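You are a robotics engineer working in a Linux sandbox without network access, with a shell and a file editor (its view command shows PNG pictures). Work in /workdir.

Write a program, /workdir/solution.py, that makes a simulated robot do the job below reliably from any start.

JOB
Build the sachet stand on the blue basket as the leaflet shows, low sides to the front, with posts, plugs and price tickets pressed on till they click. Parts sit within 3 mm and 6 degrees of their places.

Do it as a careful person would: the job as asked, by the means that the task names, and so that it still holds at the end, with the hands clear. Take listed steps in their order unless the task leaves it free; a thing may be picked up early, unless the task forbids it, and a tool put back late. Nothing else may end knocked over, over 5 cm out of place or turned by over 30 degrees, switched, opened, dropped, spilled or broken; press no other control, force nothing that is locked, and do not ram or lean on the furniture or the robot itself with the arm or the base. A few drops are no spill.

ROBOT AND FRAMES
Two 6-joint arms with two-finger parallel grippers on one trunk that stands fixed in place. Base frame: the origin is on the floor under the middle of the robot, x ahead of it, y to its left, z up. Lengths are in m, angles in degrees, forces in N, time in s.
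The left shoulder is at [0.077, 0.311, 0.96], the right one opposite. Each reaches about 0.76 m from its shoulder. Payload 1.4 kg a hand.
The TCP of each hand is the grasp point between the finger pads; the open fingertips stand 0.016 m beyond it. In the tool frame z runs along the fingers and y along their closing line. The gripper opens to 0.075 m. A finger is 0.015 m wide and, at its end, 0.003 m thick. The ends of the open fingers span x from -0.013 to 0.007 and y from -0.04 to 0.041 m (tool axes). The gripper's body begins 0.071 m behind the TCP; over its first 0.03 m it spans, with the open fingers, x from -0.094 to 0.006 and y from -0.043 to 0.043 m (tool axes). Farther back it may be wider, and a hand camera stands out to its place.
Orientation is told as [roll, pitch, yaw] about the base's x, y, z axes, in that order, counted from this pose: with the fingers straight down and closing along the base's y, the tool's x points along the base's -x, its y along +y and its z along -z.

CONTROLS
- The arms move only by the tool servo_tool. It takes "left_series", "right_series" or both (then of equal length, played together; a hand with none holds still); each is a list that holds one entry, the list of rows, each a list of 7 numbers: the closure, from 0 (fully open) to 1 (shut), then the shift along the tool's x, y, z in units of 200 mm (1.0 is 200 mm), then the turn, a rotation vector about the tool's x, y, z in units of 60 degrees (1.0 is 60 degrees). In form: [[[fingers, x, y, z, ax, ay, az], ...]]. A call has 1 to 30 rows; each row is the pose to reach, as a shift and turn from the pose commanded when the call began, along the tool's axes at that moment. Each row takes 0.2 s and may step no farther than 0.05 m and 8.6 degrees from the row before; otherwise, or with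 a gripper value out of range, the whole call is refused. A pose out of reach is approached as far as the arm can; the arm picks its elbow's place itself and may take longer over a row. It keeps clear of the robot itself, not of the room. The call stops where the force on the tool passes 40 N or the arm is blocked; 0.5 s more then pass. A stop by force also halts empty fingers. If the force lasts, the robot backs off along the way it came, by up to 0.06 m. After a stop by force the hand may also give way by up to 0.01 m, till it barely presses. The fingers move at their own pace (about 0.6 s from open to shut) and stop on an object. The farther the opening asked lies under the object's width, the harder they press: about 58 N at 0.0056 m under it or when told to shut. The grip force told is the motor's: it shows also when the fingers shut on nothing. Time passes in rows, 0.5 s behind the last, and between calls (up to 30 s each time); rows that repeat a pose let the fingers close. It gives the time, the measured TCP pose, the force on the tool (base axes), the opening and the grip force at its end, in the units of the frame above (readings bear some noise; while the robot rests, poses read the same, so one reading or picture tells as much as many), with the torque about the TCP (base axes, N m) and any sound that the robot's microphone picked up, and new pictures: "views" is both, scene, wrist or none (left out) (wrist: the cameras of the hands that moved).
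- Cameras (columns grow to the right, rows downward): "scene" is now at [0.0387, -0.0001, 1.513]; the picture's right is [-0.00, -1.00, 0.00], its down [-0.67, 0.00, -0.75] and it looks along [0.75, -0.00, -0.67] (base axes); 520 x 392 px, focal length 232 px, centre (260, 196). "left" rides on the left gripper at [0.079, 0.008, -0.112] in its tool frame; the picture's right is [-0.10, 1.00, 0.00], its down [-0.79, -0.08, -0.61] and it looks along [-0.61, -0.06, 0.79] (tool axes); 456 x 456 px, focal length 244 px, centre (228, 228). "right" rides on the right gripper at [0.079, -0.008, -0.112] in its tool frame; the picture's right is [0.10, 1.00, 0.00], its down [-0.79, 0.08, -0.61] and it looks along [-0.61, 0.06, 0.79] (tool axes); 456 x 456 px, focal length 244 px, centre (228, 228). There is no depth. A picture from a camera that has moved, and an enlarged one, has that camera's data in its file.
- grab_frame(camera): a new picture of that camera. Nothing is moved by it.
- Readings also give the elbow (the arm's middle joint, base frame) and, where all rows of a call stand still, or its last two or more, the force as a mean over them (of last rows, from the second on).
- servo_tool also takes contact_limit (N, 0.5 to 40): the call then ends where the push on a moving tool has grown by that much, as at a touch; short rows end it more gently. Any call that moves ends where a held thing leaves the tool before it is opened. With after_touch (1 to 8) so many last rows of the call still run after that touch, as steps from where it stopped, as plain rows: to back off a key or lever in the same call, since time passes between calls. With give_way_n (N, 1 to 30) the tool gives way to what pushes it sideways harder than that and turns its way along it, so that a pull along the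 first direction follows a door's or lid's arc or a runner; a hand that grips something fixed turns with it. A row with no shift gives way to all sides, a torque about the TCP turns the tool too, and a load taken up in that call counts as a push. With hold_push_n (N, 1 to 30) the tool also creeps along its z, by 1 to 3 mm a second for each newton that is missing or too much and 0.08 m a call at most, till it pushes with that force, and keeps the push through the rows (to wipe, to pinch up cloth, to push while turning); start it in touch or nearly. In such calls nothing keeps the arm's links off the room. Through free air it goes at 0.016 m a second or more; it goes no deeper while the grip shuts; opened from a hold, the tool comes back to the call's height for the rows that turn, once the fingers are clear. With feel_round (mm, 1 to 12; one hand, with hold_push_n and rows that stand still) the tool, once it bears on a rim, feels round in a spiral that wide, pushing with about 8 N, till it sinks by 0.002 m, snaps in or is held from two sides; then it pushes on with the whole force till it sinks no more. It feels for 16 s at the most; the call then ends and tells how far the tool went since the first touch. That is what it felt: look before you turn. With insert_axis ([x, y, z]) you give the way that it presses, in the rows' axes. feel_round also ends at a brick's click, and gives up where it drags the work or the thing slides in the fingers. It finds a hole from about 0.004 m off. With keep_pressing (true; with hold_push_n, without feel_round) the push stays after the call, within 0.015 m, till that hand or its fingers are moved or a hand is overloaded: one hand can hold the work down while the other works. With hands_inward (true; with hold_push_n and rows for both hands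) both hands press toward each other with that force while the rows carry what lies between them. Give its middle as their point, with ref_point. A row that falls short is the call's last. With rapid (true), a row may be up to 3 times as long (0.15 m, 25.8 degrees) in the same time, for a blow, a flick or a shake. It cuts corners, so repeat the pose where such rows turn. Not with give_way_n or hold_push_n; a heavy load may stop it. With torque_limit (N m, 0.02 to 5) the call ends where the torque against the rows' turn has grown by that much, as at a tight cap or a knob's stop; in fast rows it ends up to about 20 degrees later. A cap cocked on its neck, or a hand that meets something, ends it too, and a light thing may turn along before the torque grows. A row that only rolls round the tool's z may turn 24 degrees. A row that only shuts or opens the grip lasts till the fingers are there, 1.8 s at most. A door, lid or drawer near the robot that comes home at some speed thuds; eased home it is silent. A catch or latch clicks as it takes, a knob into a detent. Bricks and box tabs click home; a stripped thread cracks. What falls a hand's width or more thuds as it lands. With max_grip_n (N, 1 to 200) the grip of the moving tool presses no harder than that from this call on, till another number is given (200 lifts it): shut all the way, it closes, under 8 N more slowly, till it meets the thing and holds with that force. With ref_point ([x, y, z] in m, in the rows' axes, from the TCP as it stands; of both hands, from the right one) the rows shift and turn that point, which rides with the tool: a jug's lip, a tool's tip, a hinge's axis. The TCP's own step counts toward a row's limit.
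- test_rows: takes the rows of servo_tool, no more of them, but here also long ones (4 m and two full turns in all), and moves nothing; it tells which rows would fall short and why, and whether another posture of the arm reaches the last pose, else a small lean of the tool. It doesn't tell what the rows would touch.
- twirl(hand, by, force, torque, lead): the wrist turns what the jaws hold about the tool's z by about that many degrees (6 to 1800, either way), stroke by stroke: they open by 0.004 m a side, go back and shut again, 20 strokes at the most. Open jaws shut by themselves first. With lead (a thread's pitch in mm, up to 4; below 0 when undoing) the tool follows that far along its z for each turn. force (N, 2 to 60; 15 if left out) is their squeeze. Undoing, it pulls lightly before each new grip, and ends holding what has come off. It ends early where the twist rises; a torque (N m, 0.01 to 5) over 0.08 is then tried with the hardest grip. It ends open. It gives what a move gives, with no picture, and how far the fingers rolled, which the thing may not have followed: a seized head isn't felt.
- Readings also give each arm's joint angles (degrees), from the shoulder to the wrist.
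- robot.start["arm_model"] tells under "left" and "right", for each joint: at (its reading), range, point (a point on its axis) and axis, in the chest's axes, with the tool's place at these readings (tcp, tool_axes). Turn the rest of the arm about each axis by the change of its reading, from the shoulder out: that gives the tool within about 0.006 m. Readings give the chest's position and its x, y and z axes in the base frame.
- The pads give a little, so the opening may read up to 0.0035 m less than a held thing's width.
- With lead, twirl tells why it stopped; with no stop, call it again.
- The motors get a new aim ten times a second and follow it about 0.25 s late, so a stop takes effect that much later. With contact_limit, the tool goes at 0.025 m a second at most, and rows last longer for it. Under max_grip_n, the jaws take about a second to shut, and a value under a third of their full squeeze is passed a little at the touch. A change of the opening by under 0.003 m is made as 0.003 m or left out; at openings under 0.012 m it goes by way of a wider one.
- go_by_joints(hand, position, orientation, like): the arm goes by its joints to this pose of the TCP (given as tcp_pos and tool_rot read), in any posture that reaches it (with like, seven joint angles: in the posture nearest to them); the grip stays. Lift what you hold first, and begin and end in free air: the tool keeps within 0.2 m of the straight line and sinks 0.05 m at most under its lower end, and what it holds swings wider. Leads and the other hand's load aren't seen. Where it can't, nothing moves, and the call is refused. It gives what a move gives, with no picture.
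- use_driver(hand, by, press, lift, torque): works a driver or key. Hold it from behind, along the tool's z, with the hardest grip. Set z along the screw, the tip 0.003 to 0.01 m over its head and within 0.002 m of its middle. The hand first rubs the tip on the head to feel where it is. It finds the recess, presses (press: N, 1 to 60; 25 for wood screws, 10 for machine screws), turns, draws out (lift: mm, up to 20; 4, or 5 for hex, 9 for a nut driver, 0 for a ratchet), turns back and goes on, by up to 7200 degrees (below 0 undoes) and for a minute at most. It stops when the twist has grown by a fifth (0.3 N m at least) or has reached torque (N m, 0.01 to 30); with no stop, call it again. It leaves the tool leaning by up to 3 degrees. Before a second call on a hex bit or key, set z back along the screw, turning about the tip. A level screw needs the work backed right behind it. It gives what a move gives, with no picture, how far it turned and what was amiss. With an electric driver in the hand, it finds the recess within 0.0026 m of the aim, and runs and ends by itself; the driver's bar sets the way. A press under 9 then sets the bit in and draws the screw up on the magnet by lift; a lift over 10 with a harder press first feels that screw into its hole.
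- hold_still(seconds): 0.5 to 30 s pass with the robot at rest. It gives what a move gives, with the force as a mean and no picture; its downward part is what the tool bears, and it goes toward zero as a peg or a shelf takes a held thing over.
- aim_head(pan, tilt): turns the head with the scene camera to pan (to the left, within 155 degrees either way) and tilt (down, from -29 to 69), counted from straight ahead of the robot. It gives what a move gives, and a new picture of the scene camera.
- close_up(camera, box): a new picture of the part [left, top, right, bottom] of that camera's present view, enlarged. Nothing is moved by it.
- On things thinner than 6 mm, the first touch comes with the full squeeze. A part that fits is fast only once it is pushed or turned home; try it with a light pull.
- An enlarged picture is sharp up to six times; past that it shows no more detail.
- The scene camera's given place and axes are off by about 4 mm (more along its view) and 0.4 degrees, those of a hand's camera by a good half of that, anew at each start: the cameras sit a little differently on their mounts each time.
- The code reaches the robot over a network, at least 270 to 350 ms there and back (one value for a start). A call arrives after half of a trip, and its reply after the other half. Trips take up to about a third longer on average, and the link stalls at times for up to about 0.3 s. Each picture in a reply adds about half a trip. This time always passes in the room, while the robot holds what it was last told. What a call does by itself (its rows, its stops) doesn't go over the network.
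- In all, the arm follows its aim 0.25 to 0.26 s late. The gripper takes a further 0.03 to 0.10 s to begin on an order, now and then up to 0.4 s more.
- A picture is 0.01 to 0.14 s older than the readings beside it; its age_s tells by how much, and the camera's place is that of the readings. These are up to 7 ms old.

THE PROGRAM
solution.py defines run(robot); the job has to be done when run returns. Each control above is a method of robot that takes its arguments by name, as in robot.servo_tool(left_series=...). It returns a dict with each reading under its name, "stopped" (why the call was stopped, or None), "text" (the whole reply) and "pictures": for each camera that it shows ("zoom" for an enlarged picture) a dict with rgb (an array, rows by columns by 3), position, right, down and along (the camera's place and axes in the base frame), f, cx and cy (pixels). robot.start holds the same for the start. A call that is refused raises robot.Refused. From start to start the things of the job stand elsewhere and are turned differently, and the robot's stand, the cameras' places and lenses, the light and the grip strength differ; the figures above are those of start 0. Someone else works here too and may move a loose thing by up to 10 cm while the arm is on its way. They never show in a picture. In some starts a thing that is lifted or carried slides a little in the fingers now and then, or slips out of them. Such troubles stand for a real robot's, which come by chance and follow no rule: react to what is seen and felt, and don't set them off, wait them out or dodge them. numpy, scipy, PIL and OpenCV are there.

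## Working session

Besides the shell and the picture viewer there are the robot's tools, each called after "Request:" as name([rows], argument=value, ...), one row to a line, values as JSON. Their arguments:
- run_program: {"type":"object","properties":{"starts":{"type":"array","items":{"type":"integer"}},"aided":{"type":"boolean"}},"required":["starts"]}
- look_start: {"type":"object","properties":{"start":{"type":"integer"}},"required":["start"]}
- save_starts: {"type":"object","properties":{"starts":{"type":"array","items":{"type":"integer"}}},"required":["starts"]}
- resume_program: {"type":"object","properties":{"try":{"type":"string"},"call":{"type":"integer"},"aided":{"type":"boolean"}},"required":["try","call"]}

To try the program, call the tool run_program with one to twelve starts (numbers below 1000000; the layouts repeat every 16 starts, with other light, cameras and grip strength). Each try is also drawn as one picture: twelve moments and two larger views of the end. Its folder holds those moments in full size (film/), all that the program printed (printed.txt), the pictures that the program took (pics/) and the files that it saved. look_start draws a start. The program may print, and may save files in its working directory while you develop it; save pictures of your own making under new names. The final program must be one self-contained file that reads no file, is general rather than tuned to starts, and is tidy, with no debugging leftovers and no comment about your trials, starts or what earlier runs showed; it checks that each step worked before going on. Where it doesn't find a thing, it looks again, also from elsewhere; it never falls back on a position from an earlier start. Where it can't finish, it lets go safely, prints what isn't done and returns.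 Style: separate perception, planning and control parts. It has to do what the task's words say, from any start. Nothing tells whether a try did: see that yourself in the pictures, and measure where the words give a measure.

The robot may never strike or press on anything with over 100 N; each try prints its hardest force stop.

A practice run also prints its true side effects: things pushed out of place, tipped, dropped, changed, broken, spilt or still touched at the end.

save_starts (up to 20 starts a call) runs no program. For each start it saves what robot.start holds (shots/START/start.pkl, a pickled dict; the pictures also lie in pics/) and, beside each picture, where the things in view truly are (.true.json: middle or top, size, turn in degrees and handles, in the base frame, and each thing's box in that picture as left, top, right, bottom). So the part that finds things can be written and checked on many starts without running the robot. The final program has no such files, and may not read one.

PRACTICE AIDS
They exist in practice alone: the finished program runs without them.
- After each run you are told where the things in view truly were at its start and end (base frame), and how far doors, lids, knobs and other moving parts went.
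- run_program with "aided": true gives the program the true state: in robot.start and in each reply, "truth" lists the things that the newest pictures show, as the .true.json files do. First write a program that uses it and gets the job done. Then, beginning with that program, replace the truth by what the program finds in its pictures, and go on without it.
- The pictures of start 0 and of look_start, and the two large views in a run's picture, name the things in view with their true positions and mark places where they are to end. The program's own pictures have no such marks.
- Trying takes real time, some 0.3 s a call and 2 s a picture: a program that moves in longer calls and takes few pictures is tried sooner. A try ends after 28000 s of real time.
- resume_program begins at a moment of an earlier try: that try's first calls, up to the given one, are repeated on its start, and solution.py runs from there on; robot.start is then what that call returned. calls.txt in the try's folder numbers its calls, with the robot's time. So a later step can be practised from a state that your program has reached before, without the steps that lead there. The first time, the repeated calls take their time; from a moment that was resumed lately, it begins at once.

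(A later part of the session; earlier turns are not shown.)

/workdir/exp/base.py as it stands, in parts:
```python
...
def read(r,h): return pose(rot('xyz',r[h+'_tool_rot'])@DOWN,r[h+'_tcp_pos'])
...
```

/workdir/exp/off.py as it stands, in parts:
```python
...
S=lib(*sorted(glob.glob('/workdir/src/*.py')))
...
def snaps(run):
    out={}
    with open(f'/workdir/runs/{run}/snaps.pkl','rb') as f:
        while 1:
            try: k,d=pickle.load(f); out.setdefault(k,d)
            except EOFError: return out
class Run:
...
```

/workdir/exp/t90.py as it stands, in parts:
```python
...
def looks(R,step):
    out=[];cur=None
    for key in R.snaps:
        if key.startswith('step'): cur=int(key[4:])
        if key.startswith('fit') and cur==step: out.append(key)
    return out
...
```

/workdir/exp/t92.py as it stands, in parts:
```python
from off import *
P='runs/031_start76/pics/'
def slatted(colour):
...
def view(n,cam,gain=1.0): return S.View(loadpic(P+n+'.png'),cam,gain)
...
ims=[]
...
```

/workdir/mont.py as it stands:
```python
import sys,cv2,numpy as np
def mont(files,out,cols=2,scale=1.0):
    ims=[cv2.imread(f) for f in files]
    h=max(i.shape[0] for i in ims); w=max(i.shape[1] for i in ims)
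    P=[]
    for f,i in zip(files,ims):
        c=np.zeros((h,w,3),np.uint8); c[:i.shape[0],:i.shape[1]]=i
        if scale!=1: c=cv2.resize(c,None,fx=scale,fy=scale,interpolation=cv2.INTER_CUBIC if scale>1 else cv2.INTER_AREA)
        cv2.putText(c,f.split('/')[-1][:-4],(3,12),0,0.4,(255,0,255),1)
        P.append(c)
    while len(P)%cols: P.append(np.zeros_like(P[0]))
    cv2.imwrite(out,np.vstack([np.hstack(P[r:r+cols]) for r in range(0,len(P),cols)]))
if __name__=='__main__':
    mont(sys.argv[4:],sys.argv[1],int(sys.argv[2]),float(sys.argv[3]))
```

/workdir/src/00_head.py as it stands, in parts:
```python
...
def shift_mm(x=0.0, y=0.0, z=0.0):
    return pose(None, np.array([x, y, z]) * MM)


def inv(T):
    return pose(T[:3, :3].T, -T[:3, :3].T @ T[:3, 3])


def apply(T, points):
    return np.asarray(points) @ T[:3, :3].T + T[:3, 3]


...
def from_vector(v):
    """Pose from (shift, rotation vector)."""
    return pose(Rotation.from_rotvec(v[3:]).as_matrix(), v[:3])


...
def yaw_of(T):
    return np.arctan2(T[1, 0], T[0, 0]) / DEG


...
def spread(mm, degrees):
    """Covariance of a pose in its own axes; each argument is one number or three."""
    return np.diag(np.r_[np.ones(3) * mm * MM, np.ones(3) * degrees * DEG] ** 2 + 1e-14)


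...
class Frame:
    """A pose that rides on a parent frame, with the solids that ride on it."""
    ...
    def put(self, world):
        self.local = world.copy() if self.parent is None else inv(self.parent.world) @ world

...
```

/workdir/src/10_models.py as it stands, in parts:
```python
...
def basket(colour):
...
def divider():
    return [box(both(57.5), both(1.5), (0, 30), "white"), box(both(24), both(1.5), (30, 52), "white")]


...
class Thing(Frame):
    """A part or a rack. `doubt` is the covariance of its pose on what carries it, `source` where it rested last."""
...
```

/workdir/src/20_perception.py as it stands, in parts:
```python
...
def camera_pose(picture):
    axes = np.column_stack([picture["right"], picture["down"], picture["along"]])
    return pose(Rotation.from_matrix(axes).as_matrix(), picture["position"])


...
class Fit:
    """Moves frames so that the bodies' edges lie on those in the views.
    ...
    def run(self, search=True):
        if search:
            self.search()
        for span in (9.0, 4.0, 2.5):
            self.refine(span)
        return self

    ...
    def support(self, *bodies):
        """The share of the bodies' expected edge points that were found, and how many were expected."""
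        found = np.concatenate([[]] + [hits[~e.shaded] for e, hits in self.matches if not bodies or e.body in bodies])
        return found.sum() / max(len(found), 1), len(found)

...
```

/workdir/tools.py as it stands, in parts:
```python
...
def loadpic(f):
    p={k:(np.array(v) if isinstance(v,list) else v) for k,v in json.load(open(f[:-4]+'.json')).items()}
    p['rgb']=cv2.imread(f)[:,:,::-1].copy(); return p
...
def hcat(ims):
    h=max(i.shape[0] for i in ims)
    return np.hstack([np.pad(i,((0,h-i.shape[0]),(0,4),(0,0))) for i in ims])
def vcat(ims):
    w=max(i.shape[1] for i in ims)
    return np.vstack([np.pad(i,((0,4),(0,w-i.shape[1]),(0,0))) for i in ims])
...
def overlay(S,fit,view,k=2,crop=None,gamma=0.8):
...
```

View /tmp/m.png

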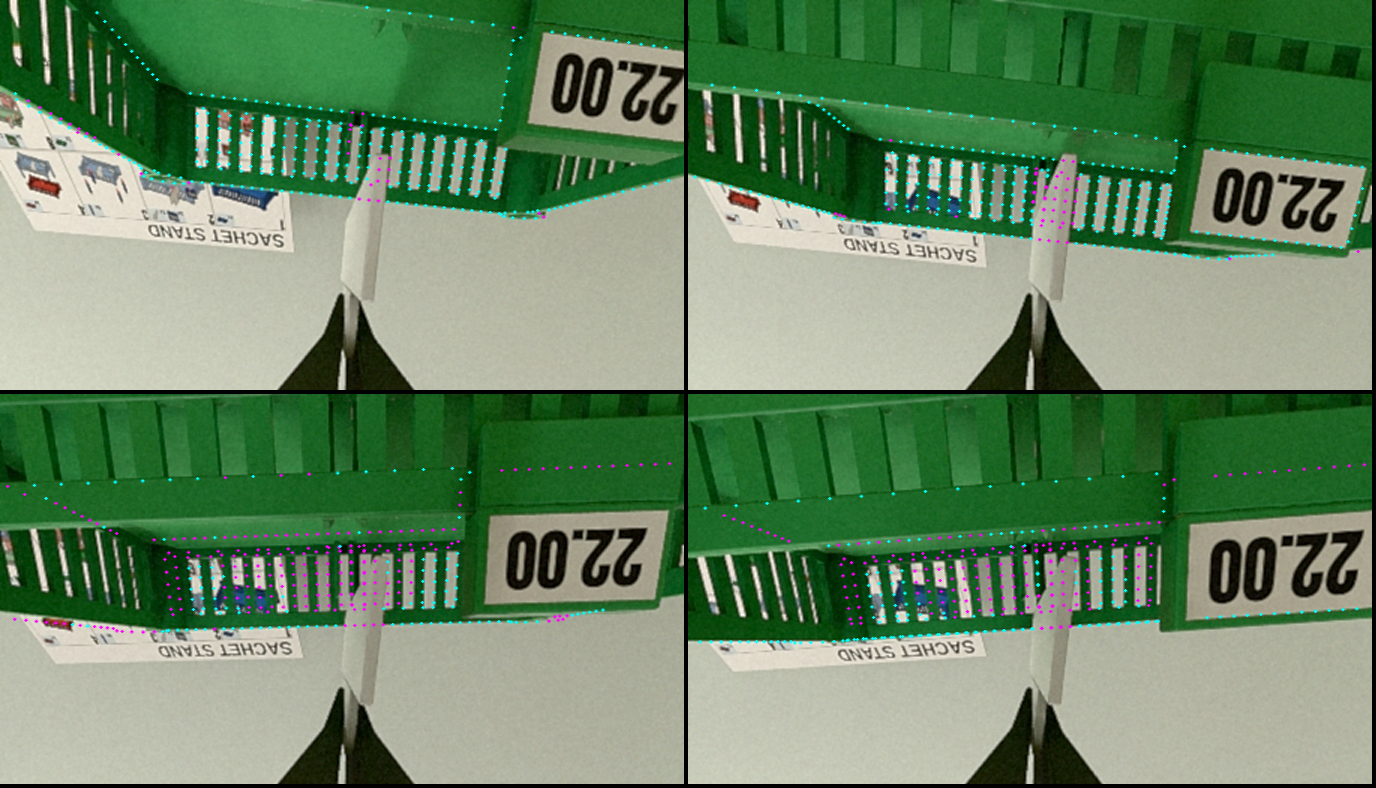

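```bash
cd /workdir && cat > exp/t93.py <<'E'
from off import *
P='runs/031_start76/pics/'
exec(open('exp/t92.py').read().split('# head')[0])
D=S.Thing('divider',S.divider()); ims=[]; G=None
rng=np.random.default_rng(1)
W,_,c=pickle.load(open('/tmp/c76_715_right.pkl','rb')); prev=S.inv(W)@c
for n in '713 715 727 737 770 773 787 800 811 822 833 844'.split():
    n+='_right'
    p=loadpic(P+n+'.png'); C=S.camera_pose(p); cam=S.Frame('c'); v=view(n,cam); best=(0,)
    for k in range(40):
        cam.local=prev@S.from_vector(rng.normal(size=6)*np.repeat([.008,.03],3)*(k>0))
        f=S.Fit([v],[B,T],[B,T],{cam:S.spread(8,3)}).run().run()
        best=max(best,(f.support(B)[0]+.3*f.support(T)[0],k,cam.local))
        if best[0]>1.08: break
    cam.local=prev=best[2]
    D.parent=cam
    if n[:3]=='713': ims.append(overlay(S,f,v,1.2,(0,0,456,260))); continue
    if G is None:
        bb=(0,)
        for k in range(30):
            D.put(S.shift_mm(-6,0,40)@S.from_vector(rng.normal(size=6)*np.repeat([.002,.02],3)))
            g=S.Fit([v],[D],[B,T,D],{D:S.spread(3,2)}).run().run(False); bb=max(bb,(np.prod(g.support()),k,D.local))
        G=bb[2]
    D.local=G
    if n[:3]=='844': D.put(S.shift_mm(0,6,4))
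    g=S.Fit([v],[D,B,T],[B,T,D],{D:S.spread(1.5,1.5)}).run().run(False)
    e=S.apply(D.world,[(-.0575,0,0),(.0575,0,0)])*1e3; Wr=C@S.inv(cam.local)
    print(n,'%.2f'%best[0],'cam',cam.local[:3,3]*1e3,'div %.2f'%g.support(D)[0],e[0],e[1],'basket(read)',Wr[:3,3]*1e3,'%.1f'%S.yaw_of(Wr))
    ims.append(overlay(S,g,v,1.2,(0,0,456,260))); pickle.dump((cam.local,D.local),open('/tmp/d76_%s.pkl'%n,'wb'))
cv2.imwrite('/tmp/m.png',vcat([hcat(ims[k:k+3]) for k in (0,3,6,9)]))
E
time ./py exp/t93.py
```

```text
715_right 1.14 cam [-143.87   -6.89   58.45] div 0.62 [-67.28  -2.02  40.58] [47.58  3.46 38.72] basket(read) [609.74 -50.73 929.39] -9.5
727_right 1.15 cam [-139.38   -4.61   48.88] div 0.50 [-61.53  -0.54  36.76] [53.35  4.27 38.4 ] basket(read) [615.17 -49.35 928.89] -9.5
737_right 1.16 cam [-136.45   -1.68   46.36] div 0.64 [-59.15   5.99  30.69] [55.77  2.81 33.5 ] basket(read) [617.59 -50.13 929.12] -9.8
770_right 0.96 cam [-142.37   -3.34   81.16] div 0.66 [-64.88   1.47  66.9 ] [50.07  4.9  66.81] basket(read) [630.26 -46.08 928.83] -9.7
773_right 1.18 cam [-143.34   -0.3    56.41] div 0.64 [-65.28   6.49  39.85] [49.64  2.13 38.77] basket(read) [631.95 -46.36 929.26] -9.7
787_right 1.16 cam [-137.62    0.2    55.52] div 0.60 [-60.31   7.2   39.46] [54.6   2.78 38.61] basket(read) [633.53 -46.33 929.71] -9.4
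800_right 1.18 cam [-136.28   -0.61   55.85] div 0.58 [-58.87   7.11  40.05] [56.05  2.82 39.45] basket(read) [633.76 -45.96 929.79] -9.4
811_right 1.20 cam [-136.97   -0.13   59.2 ] div 0.65 [-59.47   7.48  43.08] [55.43  3.02 41.43] basket(read) [634.66 -46.38 930.25] -9.3
822_right 1.16 cam [-136.64    0.58   52.58] div 0.47 [-59.11   5.06  36.79] [55.85  7.87 38.06] basket(read) [635.48 -49.68 930.04] -9.3
833_right 1.20 cam [-135.78   -1.39   49.9 ] div 0.64 [-58.19   6.19  36.66] [56.74  2.31 36.96] basket(read) [635.19 -45.73 929.28] -9.1
844_right 1.24 cam [-135.43   -1.4    61.06] div 0.80 [-57.06   6.53   2.88] [57.9   6.93 -0.16] basket(read) [628.42 -51.25 929.63] -11.1
real	0m23.907s
user	0m23.362s
sys	0m0.450s
```

View /tmp/m.png

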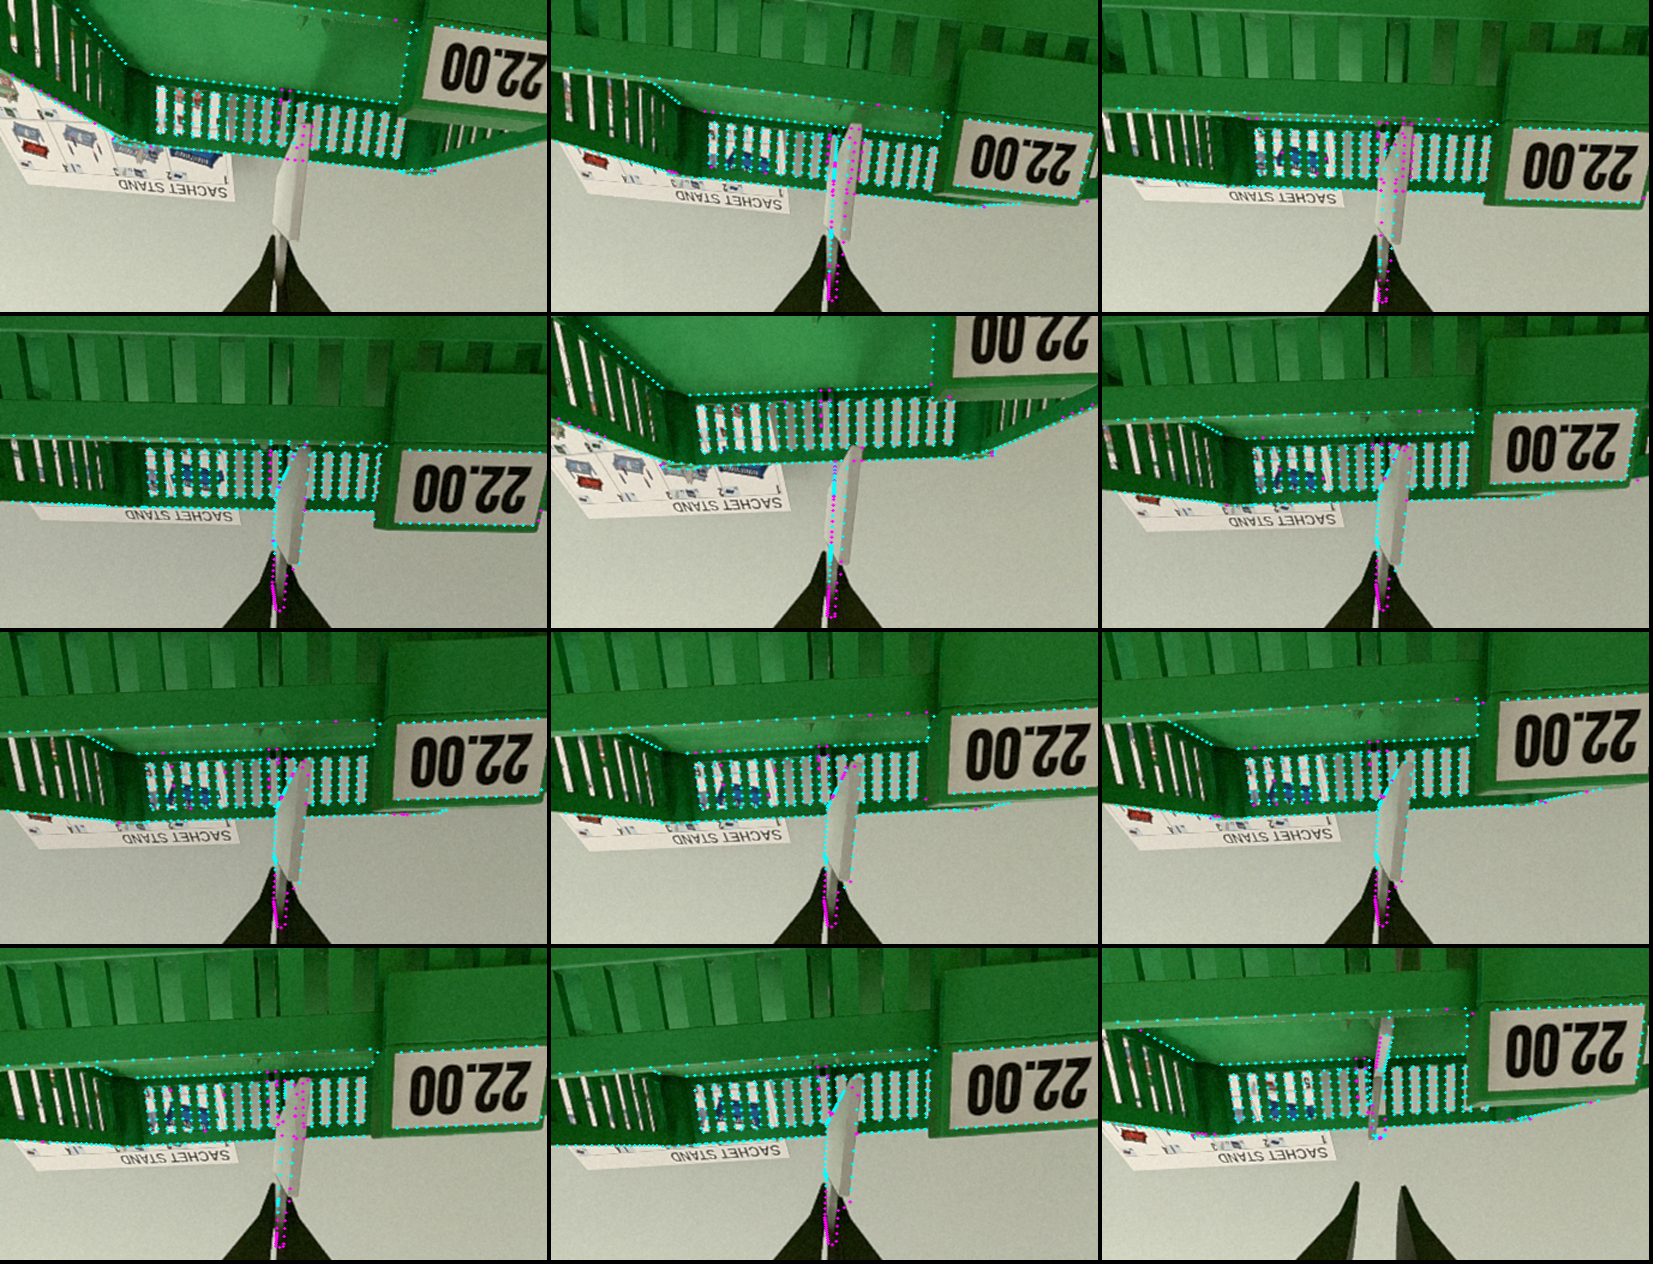

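```bash
cd /workdir; P=runs/031_start72/pics; ls $P | grep png | sort -n | tr '\n' ' ' | sed 's/.png//g' | tail -c 1000; cat src/22_fallen.py src/15_kinematics.py
```

```text
t 719_left 720_zoom 723_scene 724_zoom 725_zoom 726_zoom 727_zoom 731_left 734_left 743_left 744_zoom 748_left 749_zoom 753_left 759_left 760_zoom 767_scene 768_zoom 769_zoom 770_zoom 771_zoom 772_zoom 773_zoom 774_zoom 775_zoom 776_zoom 780_left 783_left 800_left 801_zoom 805_scene 806_zoom 807_zoom 808_zoom 809_zoom 810_zoom 811_zoom 812_zoom 813_zoom 814_zoom 815_zoom 819_right 820_zoom 823_scene 824_zoom 825_zoom 826_zoom 827_zoom 828_zoom 829_zoom 830_zoom 831_zoom 832_zoom 833_zoom 836_right 837_zoom 840_scene 841_zoom 842_zoom 843_zoom 844_zoom 845_zoom 846_zoom 847_zoom 848_zoom 849_zoom 850_zoom 853_right 854_zoom 857_scene 858_zoom 859_zoom 860_zoom 861_zoom 862_zoom 863_zoom 864_zoom 865_zoom 866_zoom 867_zoom 870_right 871_zoom 874_scene 875_zoom 876_zoom 877_zoom 878_zoom 879_zoom 880_zoom 881_zoom 882_zoom 883_zoom 884_zoom 887_right 888_zoom 891_scene 892_zoom 893_zoom 894_zoom 898_right 899_zoom 902_right 920_right 921_zoom 925_scene 926_zoom 927_zoom 928_zoom 929_zoom class Patches:
    """The patches of a part's colour in a view that the known things do not account for."""

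    def __init__(self, view, part, scene):
        self.view, self.eye = view, view.camera.world[:3, 3]
        rgb = cv2.GaussianBlur(view.rgb, (0, 0), 0.8)
        fits, colour = colour_fits(rgb), COLOURS.index(part.colour)
        mask = fits[colour] > 0.5
        if colour == WHITE:
            mask &= rgb[..., 0] - rgb[..., 2] < 0.065 * (rgb.sum(-1) + 20)
            mask &= cv2.dilate(fits[BLUE], np.ones((7, 7))) < 0.5
        pixels = np.dstack(np.meshgrid(*map(np.arange, view.size))).reshape(-1, 2)
        rays = view.rays(pixels).reshape(rgb.shape)
        reach, colours = (found.reshape(mask.shape) for found in view.cast(pixels, scene)[:2])
        reach = np.minimum(reach, (TABLE_Z - self.eye[2]) / np.minimum(rays[..., 2], -1e-3))
        self.ground = self.eye + reach[..., None] * rays
        self.depth = view.project(self.ground)[1]
        self.depth[cv2.dilate(np.isin(colours, (colour, DARK)) * 1.0, np.ones((5, 5))) > 0] = 0
        mask &= (self.depth > 0) & np.all(np.abs(self.ground[..., :2] - (0.6, 0)) < (0.26, 0.62), axis=-1)
        self.mask = mask.astype(np.uint8)
        self.gaps = cv2.distanceTransform(1 - self.mask, cv2.DIST_L2, 3)

    def spots(self, size):
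        """Area and place of each patch that is no longer than `size`."""
        count, labels = cv2.connectedComponents(cv2.dilate(self.mask, np.ones((9, 9))))
        for label in range(1, count):
            at = np.argwhere((labels == label) & (self.mask > 0))
            place = np.median(self.ground[tuple(at.T)], axis=0)
            scale = self.view.project(place)[1] / self.view.f
            if len(at) * scale ** 2 > (7 * MM) ** 2 and np.ptp(at, axis=0).max() * scale < size:
                yield len(at) * scale ** 2, place + 15 * MM * unit(self.eye - place)

    def favour(self, points, tolerance):
        """From 1 for points that show on a patch to -1 for those that should and do not."""
        pixels, depth = self.view.project(points)
        column, row = np.moveaxis(np.clip(pixels + 0.5, 0, self.view.size - 1).astype(np.int32), -1, 0)
        favour = 1 - 2 * np.minimum(self.gaps[row, column] * depth / (self.view.f * tolerance), 1)
        return np.where(depth - tolerance > self.depth[row, column], -0.15, favour) * self.view.shows(pixels)


class Silhouette:
    """Points on the faces that have a part's colour, and how much of each shows from each direction."""

    def __init__(self, part, count=400):
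        random = np.random.default_rng(0)
        hulls = [ConvexHull(solid.corners) for solid in part.solids if solid.colour == part.colour]
        corners = np.vstack([hull.points[hull.simplices] for hull in hulls])
        area = np.linalg.norm(np.cross(corners[:, 1] - corners[:, 0], corners[:, 2] - corners[:, 0]), axis=1)
        picks = np.searchsorted(np.cumsum(area), (np.arange(count) + 0.5) / count * area.sum())
        self.part = part
        self.normals = np.vstack([hull.equations[:, :3] for hull in hulls])[picks]
        self.points = np.einsum("nk,nkj->nj", random.dirichlet((1, 1, 1), count), corners[picks])
        self.directions = unit(random.normal(size=(1000, 3)))
        self.shown = np.maximum(self.directions @ self.normals.T, 0)
        for shown, eye in zip(self.shown, self.directions):
            rays = self.points + 0.25 * MM * self.normals - eye
            reach = np.min([solid.hit(eye, unit(rays), 0)[0] for solid in part.solids], axis=0)
            shown *= reach > np.linalg.norm(rays, axis=1)

    def merit(self, patches, turns, centres, tolerance):
        """How well poses cover the patches. A white part stands out from the table only where it faces upward."""
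        points = (self.points - self.part.ball[0]) @ turns.transpose(0, 2, 1) + centres[:, None]
        least = -ramp(turns[:, 2] @ self.normals.T, 0.0, 0.6) if self.part.colour == "white" else -1
        total = -np.maximum(TABLE_Z - tolerance - points[..., 2].min(1), 0) / MM
        for seen in patches:
            direction = (np.einsum("ni,nij->nj", seen.eye - centres, turns) @ self.directions.T).argmax(1)
            total += (self.shown[direction] * np.maximum(seen.favour(points, tolerance), least)).sum(1)
        return total

    def likely_poses(self, patches, place, turns, tilting, trials=60):
        """The poses near a place at which the part covers the patches best, each with its merit."""
        random, (middle, radius) = np.random.default_rng(0), self.part.ball
        centres = np.tile(place, (len(turns), 1))
        for stride, kept in zip(np.geomspace(1, 0.04, 18), np.geomspace(2 * len(turns), 12, 18).astype(int)):
            steps = random.normal(size=(len(turns) * trials, 6)) * stride
            steps[::trials] = 0
            twists = Rotation.from_rotvec(steps[:, 3:] * (tilting, tilting, 1) * 20 * DEG).as_matrix()
            turns = twists @ turns.repeat(trials, axis=0)
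            centres = centres.repeat(trials, axis=0) + steps[:, :3] * (8 * MM + 0.15 * radius)
            merit = self.merit(patches, turns, centres, MM + 0.15 * stride * radius)
            best = np.arange(0, len(merit), trials) + merit.reshape(-1, trials).argmax(1)
            best = best[np.argsort(-merit[best])[:kept]]
            turns, centres, merit = turns[best], centres[best], merit[best]
        return [(value, pose(R, centre - R @ middle)) for value, R, centre in zip(merit, turns, centres)]


def fit_fallen(part, views, scene, place):
    """Puts a part where the views show it near a place, flat on one of its sides or leaning, and gives that fit."""
    patches, silhouette = [Patches(view, part, scene) for view in views], Silhouette(part)
    sides = [turn("x", angle) for angle in (0, 90, 180, 270)] + [turn("y", angle) for angle in both(90)]
    flat = np.array([turn("z", yaw) @ side for yaw in range(0, 360, 40) for side in sides])
    scores, results = [], []
    for tilting, turns in enumerate((flat, Rotation.random(60, 0).as_matrix())):
        for merit, T in silhouette.likely_poses(patches, place, turns, tilting):
            part.put(T)
            fit = Fit(views, [part], scene + [part], {part: spread(2, 2 + 3 * tilting)}).run(False)
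            scores.append((merit, sum(np.sum(hits - 0.5) for _, hits in fit.matches), tilting))
            results.append((fit, part.local))
    fit, part.local = results[np.argmax(scores / np.max(scores, axis=0, initial=1) @ (1.0, 0.6, -0.1))]
    return fit


# ======================================================================================
# The arm. Joints: heading, shoulder, elbow, wrist pitch, wrist yaw, roll (radians).
# ======================================================================================

ARM_BASE = {"left": np.array([0.06, 0.3, 0.96]), "right": np.array([0.06, -0.3, 0.96])}
JOINT_AXES = "zyyyxz"
LINKS = np.array([[20, 0, 0], [0, 0, 264], [-60, 0, 245], [0, 0, 74], [0, 0, 0], [44, 0, 166.6]]) * MM
LEVERS = np.array([1.0, 1.0, 0.7, 0.35, 0.3, 0.3])
JOINT_RANGE = np.array([[-140, 140], [-88, 118], [14, 175], [-88, 88], [-88, 88], [-118, 118]]) * DEG


def chain(hand, q):
    """Poses of the six joints and of the tool."""
    poses = [pose(None, ARM_BASE[hand])]
    for axis, angle, link in zip(JOINT_AXES, q, LINKS):
        poses[-1] = poses[-1] @ pose(turn(axis, angle / DEG))
        poses.append(poses[-1] @ pose(None, link))
    return poses


def forward(hand, q):
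    return chain(hand, q)[-1]


def jacobian(hand, q):
    """Motion of the tool along and about its own axes per joint."""
    *joints, tool = chain(hand, q)
    local = np.array([inv(tool) @ T for T in joints])
    axes = np.array([T[:3, "xyz".index(axis)] for T, axis in zip(local, JOINT_AXES)])
    return np.c_[np.cross(local[:, :3, 3], axes), axes].T


def inverse(hand, T):
    """Joint angles for a tool pose; out of reach, those of the straight arm."""
    wrist = T[:3, 3] - T[:3, :3] @ LINKS[5] - ARM_BASE[hand]
    heading = np.arctan2(wrist[1], wrist[0])
    R = turn("z", -heading / DEG) @ T[:3, :3]
    pitch = np.arctan2(R[0, 2], R[2, 2]) % (2 * np.pi)
    out = np.hypot(*wrist[:2]) - LINKS[0, 0] - LINKS[3, 2] * np.sin(pitch)
    up = wrist[2] - LINKS[3, 2] * np.cos(pitch)
    upper, fore = LINKS[1, 2], np.linalg.norm(LINKS[2])
    cosine = np.clip((out ** 2 + up ** 2 - upper ** 2 - fore ** 2) / (2 * upper * fore), -1, 1)
    bend = np.arccos(cosine)
    shoulder = np.arctan2(out, up) - np.arctan2(fore * np.sin(bend), upper + fore * cosine)
    elbow = bend - np.arctan2(LINKS[2, 0], LINKS[2, 2])
    return np.array([heading, shoulder, elbow, pitch - shoulder - elbow,
                     -np.arcsin(np.clip(R[1, 2], -1, 1)), np.arctan2(R[1, 0], R[1, 1])])


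def bent(q):
    """The nearest posture that keeps off the straight elbow, where the arm loses its way."""
    return q + max(24 * DEG - q[2], 0) * np.array([0, -0.49, 1, -0.51, 0, 0])


def joint_room(q):
    """Degrees to the nearest joint limit; a straight elbow counts as one."""
    return min((q - JOINT_RANGE[:, 0]).min(), (JOINT_RANGE[:, 1] - q).min()) / DEG
```

```bash
cd /workdir && P=runs/031_start72/pics && ./py mont.py /tmp/m.png 4 0.85 $P/749_zoom.png $P/753_left.png $P/759_left.png $P/760_zoom.png $P/813_zoom.png $P/819_right.png $P/820_zoom.png $P/806_zoom.png
```

```text
(no output)
```

View /tmp/m.png

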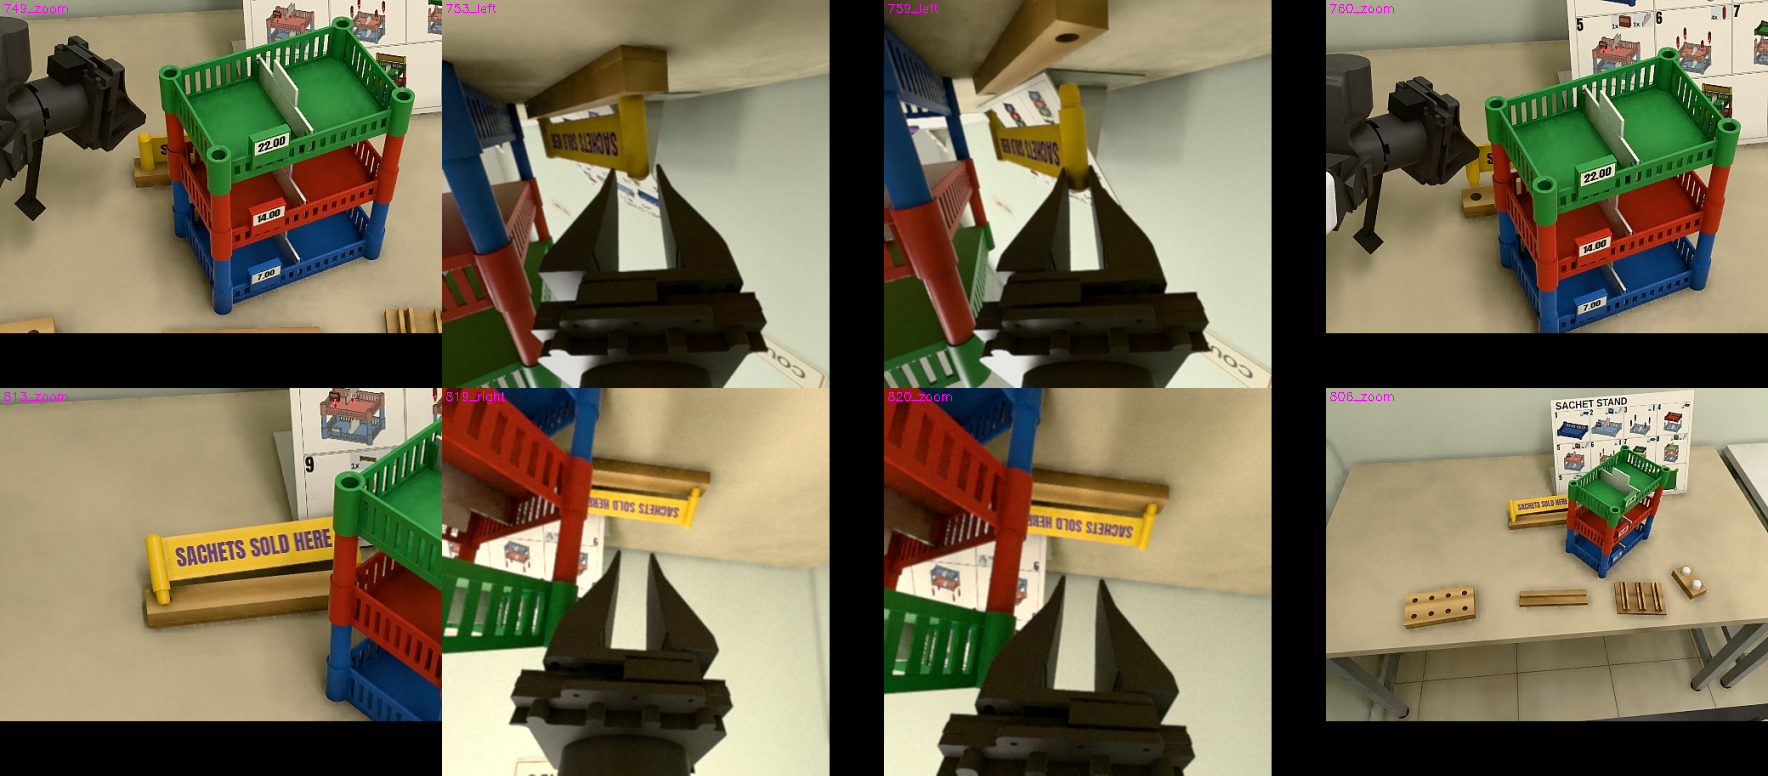

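```bash
cd /workdir && cat > exp/picmap.py <<'E'
import sys,glob,os
def picmap(run):
    files=[os.path.basename(f)[:-4] for f in sorted(glob.glob(f'/workdir/runs/{run}/pics/*.png'),key=lambda f:int(os.path.basename(f).split('_')[0])) if '/000_' not in f]
    calls=[l.split() for l in open(f'/workdir/runs/{run}/calls.txt')]; it=iter(files)
    return [(int(c[0]),float(c[1]),next(it) if c[3] in ('grab_frame','close_up','aim_head') else c[3][:2]) for c in calls]
if __name__=='__main__':
    print(' '.join('%d:%d:%s'%c for c in picmap(sys.argv[1]) if int(sys.argv[2])<=c[0]<=int(sys.argv[3])))
E
./py exp/picmap.py 031_start72 640 725
```

```text
640:1506:se 641:1506:700_right 642:1507:701_zoom 643:1544:se 644:1550:se 645:1551:se 646:1559:se 647:1565:se 648:1565:707_left 649:1571:se 650:1575:se 651:1575:711_left 652:1578:se 653:1579:se 654:1586:se 655:1589:se 656:1591:se 657:1592:se 658:1599:se 659:1599:719_left 660:1600:720_zoom 661:1612:se 662:1619:se 663:1620:723_scene 664:1621:724_zoom 665:1621:725_zoom 666:1623:726_zoom 667:1623:727_zoom 668:1640:se 669:1647:se 670:1652:se 671:1653:731_left 672:1658:se 673:1662:se 674:1663:734_left 675:1666:se 676:1668:se 677:1669:se 678:1676:se 679:1678:se 680:1680:se 681:1682:se 682:1688:se 683:1689:743_left 684:1689:744_zoom 685:1694:se 686:1701:se 687:1705:se 688:1705:748_left 689:1706:749_zoom 690:1711:se 691:1714:se 692:1715:753_left 693:1720:se 694:1721:se 695:1724:se 696:1726:se 697:1729:se 698:1729:759_left 699:1729:760_zoom 700:1734:se 701:1735:go 702:1736:se 703:1743:se 704:1750:se 705:1752:se 706:1753:767_scene 707:1753:768_zoom 708:1754:769_zoom 709:1755:770_zoom 710:1756:771_zoom 711:1758:772_zoom 712:1758:773_zoom 713:1759:774_zoom 714:1760:775_zoom 715:1760:776_zoom 716:1781:se 717:1788:se 718:1795:se 719:1795:780_left 720:1800:se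 721:1804:se 722:1805:783_left 723:1808:se 724:1810:se 725:1812:se
```

```bash
cd /workdir && cat > solution.py <<'E'
def run(robot):
    print(robot.start["text"][:1500])
E
cat runs/031_start72/pics/759_left.json
```

```text
{"position": [0.6513, 0.1494, 0.8086], "right": [0.7683, 0.6315, 0.1042], "down": [-0.2911, 0.1997, 0.9356], "along": [0.57, -0.7493, 0.3373], "f": 244.1, "cx": 228.0, "cy": 228.0, "age_s": 0.038}
```

Request:
resume_program(try="031_start72", call=700)

```text
start 72: the program ran to its end; ended at 1734 s after 0 calls; force stops 0; side effects: none; picture: runs/032_start72/film.png
truly, at the start (base frame, m): blue basket middle [0.622, -0.045, 0.762], turned -86.0 degrees; basket divider middle [0.463, -0.231, 0.774], turned -96.0 degrees; red basket middle [0.706, 0.228, 0.762], turned -56.0 degrees; basket divider middle [0.458, -0.271, 0.774], turned -96.0 degrees; green basket middle [0.689, -0.311, 0.762], turned -92.0 degrees; basket divider middle [0.454, -0.311, 0.774], turned -96.0 degrees; header sign middle [0.74, -0.052, 0.781], turned -89.0 degrees; blue price ticket middle [0.471, -0.11, 0.769], turned -94.0 degrees; blue post middle [0.445, 0.283, 0.788], turned -84.0 degrees; blue post middle [0.449, 0.244, 0.788], turned -84.0 degrees; blue post middle [0.453, 0.204, 0.788], turned -84.0 degrees; blue post middle [0.457, 0.164, 0.788], turned -84.0 degrees; red price ticket middle [0.479, 0.006, 0.769], turned -94.0 degrees; red post middle [0.488, 0.288, 0.788], turned -84.0 degrees; red post middle [0.493, 0.248, 0.788], turned -84.0 degrees; red post middle [0.497, 0.208, 0.788], turned -84.0 degrees
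truly, at the end (base frame, m): blue basket middle [0.621, -0.106, 0.762], turned -71.0 degrees; basket divider middle [0.621, -0.106, 0.97], turned -71.0 degrees; red basket middle [0.622, -0.106, 0.862], turned -71.0 degrees; basket divider middle [0.622, -0.106, 0.87], turned -71.0 degrees; green basket middle [0.622, -0.105, 0.962], turned -71.0 degrees; basket divider middle [0.622, -0.106, 0.77], turned -71.0 degrees; header sign middle [0.778, -0.049, 0.77], turned -79.0 degrees; blue price ticket middle [0.55, -0.083, 0.773], turned -71.0 degrees; blue post middle [0.534, -0.036, 0.812], turned -99.0 degrees; blue post middle [0.648, 0.003, 0.812], turned -132.0 degrees; blue post middle [0.595, -0.215, 0.812], turned -100.0 degrees; blue post middle [0.709, -0.177, 0.812], turned -99.0 degrees; red price ticket middle [0.55, -0.083, 0.873], turned -71.0 degrees; red post middle [0.534, -0.036, 0.912], turned -90.0 degrees; red post middle [0.648, 0.003, 0.912], turned -95.0 degrees; red post middle [0.596, -0.215, 0.912], turned -100.0 degrees
time: 1734.2
left_tcp_pos: [0.738, 0.0385, 0.9303]
left_tool_rot: [19.9, -75.8, -64.1]
left_force: [-1.0, 0.7, -0.6]
left_wrist_torque: [-0.01, -0.01, -0.03]
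left_grip_width: 0.0
left_grasp_force: 41.3
left_joint angles: [15.8, 68.4, 0.0, 41.5, -4.9, 63.0, -11.8]
left_elbow: [0.3151, 0.228, 1.057]
right_tcp_pos: [0.2923, -0.4539, 1.003]
right_tool_rot: [2.7, -16.4, -5.3]
right_force: [0.2, -0.1, -1.0]
right_wrist_torque: [0.01, 0.02, -0.03]
right_grip_width: 0.0199
right_grasp_force: 0.0
right_joint angles: [-35.4, -2.0, 0.0, 100.5, 68.6, 79.5, -29.3]
right_elbow: [0.069, -0.3061, 1.2238]
left joints allow a turn about the tool's z of: [100.0, -130.0]
chest position: [0.0, 0.0, 0.96]
chest axes: [[1.0, 0.0, 0.0], [0.0, 1.0, 0.0], [0.0, 0.0, 1.0]]
head pan, tilt: [-5.0, 52.0]
stopped in row 5 (left hand): the held thing left the tool; the commanded pose is now the measured one
```

```bash
cd /workdir && cp bak/final_031.py solution.py && cat > exp/t94.py <<'E'
"""out-of-plane pose of held parts as the runs believed it"""
from t90 import *
data={}
for d in sorted(glob.glob('runs/02[347]_*')):
    R=Run(d[5:])
    for step,(kind,*_) in enumerate(steps):
        seq=[]
        for key in looks(R,step):
            sn=R.snaps[key]; n=len(sn['things'])
            for l,c,p in sn['things']:
                if p is not None and p>=n:
                    M=sn['hands'][p-n][2]@l
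                    if kind in('post','plug'): seq.append((np.arcsin(M[1,2])*57.3,0,S.apply(M,(0,0,.05 if kind=='post' else .025))[1]*1e3))
                    else:
                        y=M[1,:3]*np.sign(M[1,1]); sx=np.sign(M[1,1]); seq.append((y[2]*57.3*sx,y[0]*57.3,S.apply(M,(0,0,.044 if kind=='divider' else .028))[1]*1e3))
        if len(seq)>2: data.setdefault((kind,d[5:8]),[]).append((d[5:],step,seq[0],seq[1],seq[-1]))
for (kind,run),rows in sorted(data.items()):
    if kind in('basket','header'): continue
    print(kind,run,len(rows),*['| %s sd %s max %s'%(np.mean(a,0),np.std(a,0),np.abs(a).max(0)) for a in (np.array([r[k] for r in rows]) for k in (2,3,4))])
for r in data['divider','027']: print(r[0],r[1],np.array(r[2:]).ravel())
E
./py exp/t94.py
```

```text
divider 023 36 | [-0.02  0.05  0.  ] sd [0.11 0.13 0.01] max [0.26 0.26 0.03] | [-0.08 -0.06  0.08] sd [0.18 0.14 0.08] max [0.43 0.36 0.27] | [-0.01 -0.11  0.1 ] sd [0.21 0.12 0.09] max [0.4  0.35 0.26]
divider 024 36 | [ 0.05  0.02 -0.  ] sd [0.14 0.14 0.01] max [0.32 0.5  0.03] | [-0.09 -0.08  0.11] sd [0.18 0.16 0.08] max [0.48 0.47 0.39] | [-0.03 -0.04  0.27] sd [0.41 0.95 0.9 ] max [1.79 5.32 5.51]
divider 027 36 | [0.01 0.05 0.  ] sd [0.17 0.14 0.01] max [0.43 0.46 0.04] | [ 0.02 -0.05  0.05] sd [0.15 0.11 0.09] max [0.38 0.29 0.24] | [ 0.03 -0.07  0.06] sd [0.14 0.1  0.1 ] max [0.33 0.28 0.23]
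plug 023 24 | [ 0.03  0.   -0.  ] sd [0.14 0.   0.03] max [0.26 0.   0.06] | [-0.01  0.    0.06] sd [0.21 0.   0.09] max [0.47 0.   0.23] | [0.06 0.   0.17] sd [0.17 0.   0.1 ] max [0.36 0.   0.39]
plug 024 20 | [ 0.01  0.   -0.  ] sd [0.16 0.   0.02] max [0.36 0.   0.04] | [-0.09  0.    0.12] sd [0.25 0.   0.17] max [0.52 0.   0.68] | [0.11 0.   0.22] sd [0.22 0.   0.06] max [0.59 0.   0.36]
plug 027 4 | [-0.13  0.   -0.01] sd [0.18 0.   0.03] max [0.42 0.   0.04] | [-0.1  0.   0.2] sd [0.13 0.   0.06] max [0.25 0.   0.27] | [-0.03  0.    0.17] sd [0.09 0.   0.06] max [0.12 0.   0.24]
post 023 96 | [-0.01  0.   -0.  ] sd [0.12 0.   0.02] max [0.33 0.   0.05] | [0.   0.   0.01] sd [0.31 0.   0.19] max [1.22 0.   0.32] | [0.04 0.   0.  ] sd [0.18 0.   0.23] max [0.47 0.   0.4 ]
post 024 96 | [ 0.01  0.   -0.  ] sd [0.11 0.   0.02] max [0.29 0.   0.05] | [-0.07  0.    0.04] sd [0.31 0.   0.2 ] max [1.04 0.   0.4 ] | [0.01 0.   0.04] sd [0.22 0.   0.23] max [0.69 0.   0.42]
post 027 96 | [ 0.03  0.   -0.01] sd [0.14 0.   0.02] max [0.53 0.   0.07] | [-0.02  0.    0.02] sd [0.2  0.   0.15] max [1.18 0.   0.3 ] | [0.06 0.   0.01] sd [0.22 0.   0.16] max [1.21 0.   0.3 ]
ticket 023 36 | [-0.03 -0.01  0.  ] sd [0.2  0.16 0.03] max [0.5  0.47 0.06] | [-0.17  0.03  0.09] sd [0.23 0.17 0.09] max [0.62 0.47 0.25] | [-0.11  0.03  0.12] sd [0.2  0.39 0.11] max [0.59 1.03 0.28]
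ticket 024 36 | [0.01 0.01 0.  ] sd [0.21 0.14 0.03] max [0.62 0.31 0.06] | [-0.16  0.06  0.1 ] sd [0.25 0.15 0.08] max [0.83 0.46 0.24] | [-0.16  0.07  0.11] sd [0.23 0.47 0.12] max [0.65 1.33 0.27]
ticket 027 36 | [0.   0.01 0.  ] sd [0.16 0.19 0.03] max [0.38 0.56 0.07] | [-0.02 -0.05  0.07] sd [0.15 0.23 0.07] max [0.46 0.6  0.2 ] | [-0.05 -0.04  0.08] sd [0.15 0.23 0.08] max [0.47 0.6  0.22]
027_start160 1 [ 0.23 -0.05 -0.02  0.18 -0.21 -0.06  0.14 -0.14 -0.03]
027_start160 8 [ 0.09  0.07 -0.    0.38 -0.09  0.17  0.33 -0.04  0.19]
027_start160 15 [ 0.43  0.01 -0.02  0.35 -0.09  0.11  0.28 -0.04  0.14]
027_start161 1 [0.16 0.27 0.   0.25 0.1  0.04 0.23 0.01 0.03]
027_start161 8 [-0.13  0.15  0.02 -0.08  0.05 -0.11  0.12 -0.13 -0.15]
027_start161 15 [ 0.14  0.01 -0.01  0.07  0.1   0.07  0.1   0.03  0.07]
027_start162 1 [ 0.14  0.19  0.   -0.17  0.01 -0.14 -0.15  0.   -0.14]
027_start162 8 [-0.14  0.15  0.02 -0.17 -0.01 -0.16 -0.21  0.01 -0.15]
027_start162 15 [ 0.04 -0.18 -0.02 -0.07 -0.08 -0.   -0.03 -0.07 -0.01]
027_start163 1 [-0.24 -0.11  0.01  0.15 -0.02  0.1   0.17 -0.06  0.08]
027_start163 8 [ 0.3   0.08 -0.02 -0.03 -0.01 -0.03 -0.01 -0.1  -0.04]
027_start163 15 [-0.08 -0.01  0.   -0.02 -0.05  0.06  0.04 -0.06  0.04]
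027_start164 1 [-0.09 -0.11  0.    0.01 -0.13  0.09 -0.01 -0.14  0.09]
027_start164 8 [ 0.2  -0.03 -0.02 -0.21 -0.07 -0.03 -0.18 -0.14 -0.  ]
027_start164 15 [ 0.14  0.12  0.   -0.1  -0.07  0.11 -0.13 -0.06  0.14]
027_start165 1 [-0.05  0.04  0.01  0.02 -0.19  0.07  0.05 -0.21  0.05]
027_start165 8 [ 0.01  0.33  0.02  0.04 -0.09  0.07  0.01 -0.1   0.07]
027_start165 15 [-0.13 -0.06  0.   -0.12 -0.15  0.11 -0.12 -0.12  0.12]
027_start166 1 [-0.15 -0.05  0.01  0.26 -0.16  0.18  0.28 -0.18  0.2 ]
027_start166 8 [-0.02 -0.03 -0.    0.28 -0.18  0.2   0.25 -0.13  0.21]
027_start166 15 [-0.31  0.11  0.02  0.06 -0.06  0.16  0.06 -0.03  0.19]
027_start168 1 [-0.1   0.24  0.02 -0.   -0.04 -0.    0.05 -0.08 -0.02]
027_start168 8 [-0.07  0.09  0.01 -0.   -0.14 -0.04  0.   -0.11 -0.02]
027_start168 15 [-0.12  0.46  0.04 -0.15 -0.1  -0.01 -0.1  -0.13  0.  ]
027_start169 1 [ 0.07 -0.12 -0.01 -0.17 -0.25  0.07 -0.13 -0.28  0.08]
027_start169 8 [ 0.07 -0.01 -0.01 -0.1  -0.29  0.07 -0.12 -0.28  0.08]
027_start169 15 [-0.15 -0.16 -0.   -0.13 -0.2   0.24 -0.13 -0.24  0.23]
027_start171 1 [ 0.2  -0.06 -0.02 -0.04  0.03  0.03  0.05 -0.11  0.04]
027_start171 8 [-0.09  0.13  0.01  0.11 -0.    0.1   0.11 -0.06  0.1 ]
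027_start171 15 [ 0.16  0.04 -0.01 -0.03  0.01  0.09  0.03 -0.04  0.07]
027_start172 1 [-0.06 -0.09 -0.    0.22  0.06  0.13  0.23  0.04  0.11]
027_start172 8 [-0.15 -0.    0.01 -0.05  0.15 -0.05 -0.04  0.14 -0.04]
027_start172 15 [0.28 0.16 0.   0.18 0.06 0.17 0.18 0.17 0.2 ]
027_start173 1 [ 0.2   0.18  0.   -0.    0.09  0.03 -0.01  0.06  0.01]
027_start173 8 [-0.07 -0.05 -0.   -0.06  0.08  0.02 -0.04  0.08  0.04]
027_start173 15 [-0.16  0.19  0.02 -0.01 -0.01 -0.02 -0.12  0.04  0.04]
```

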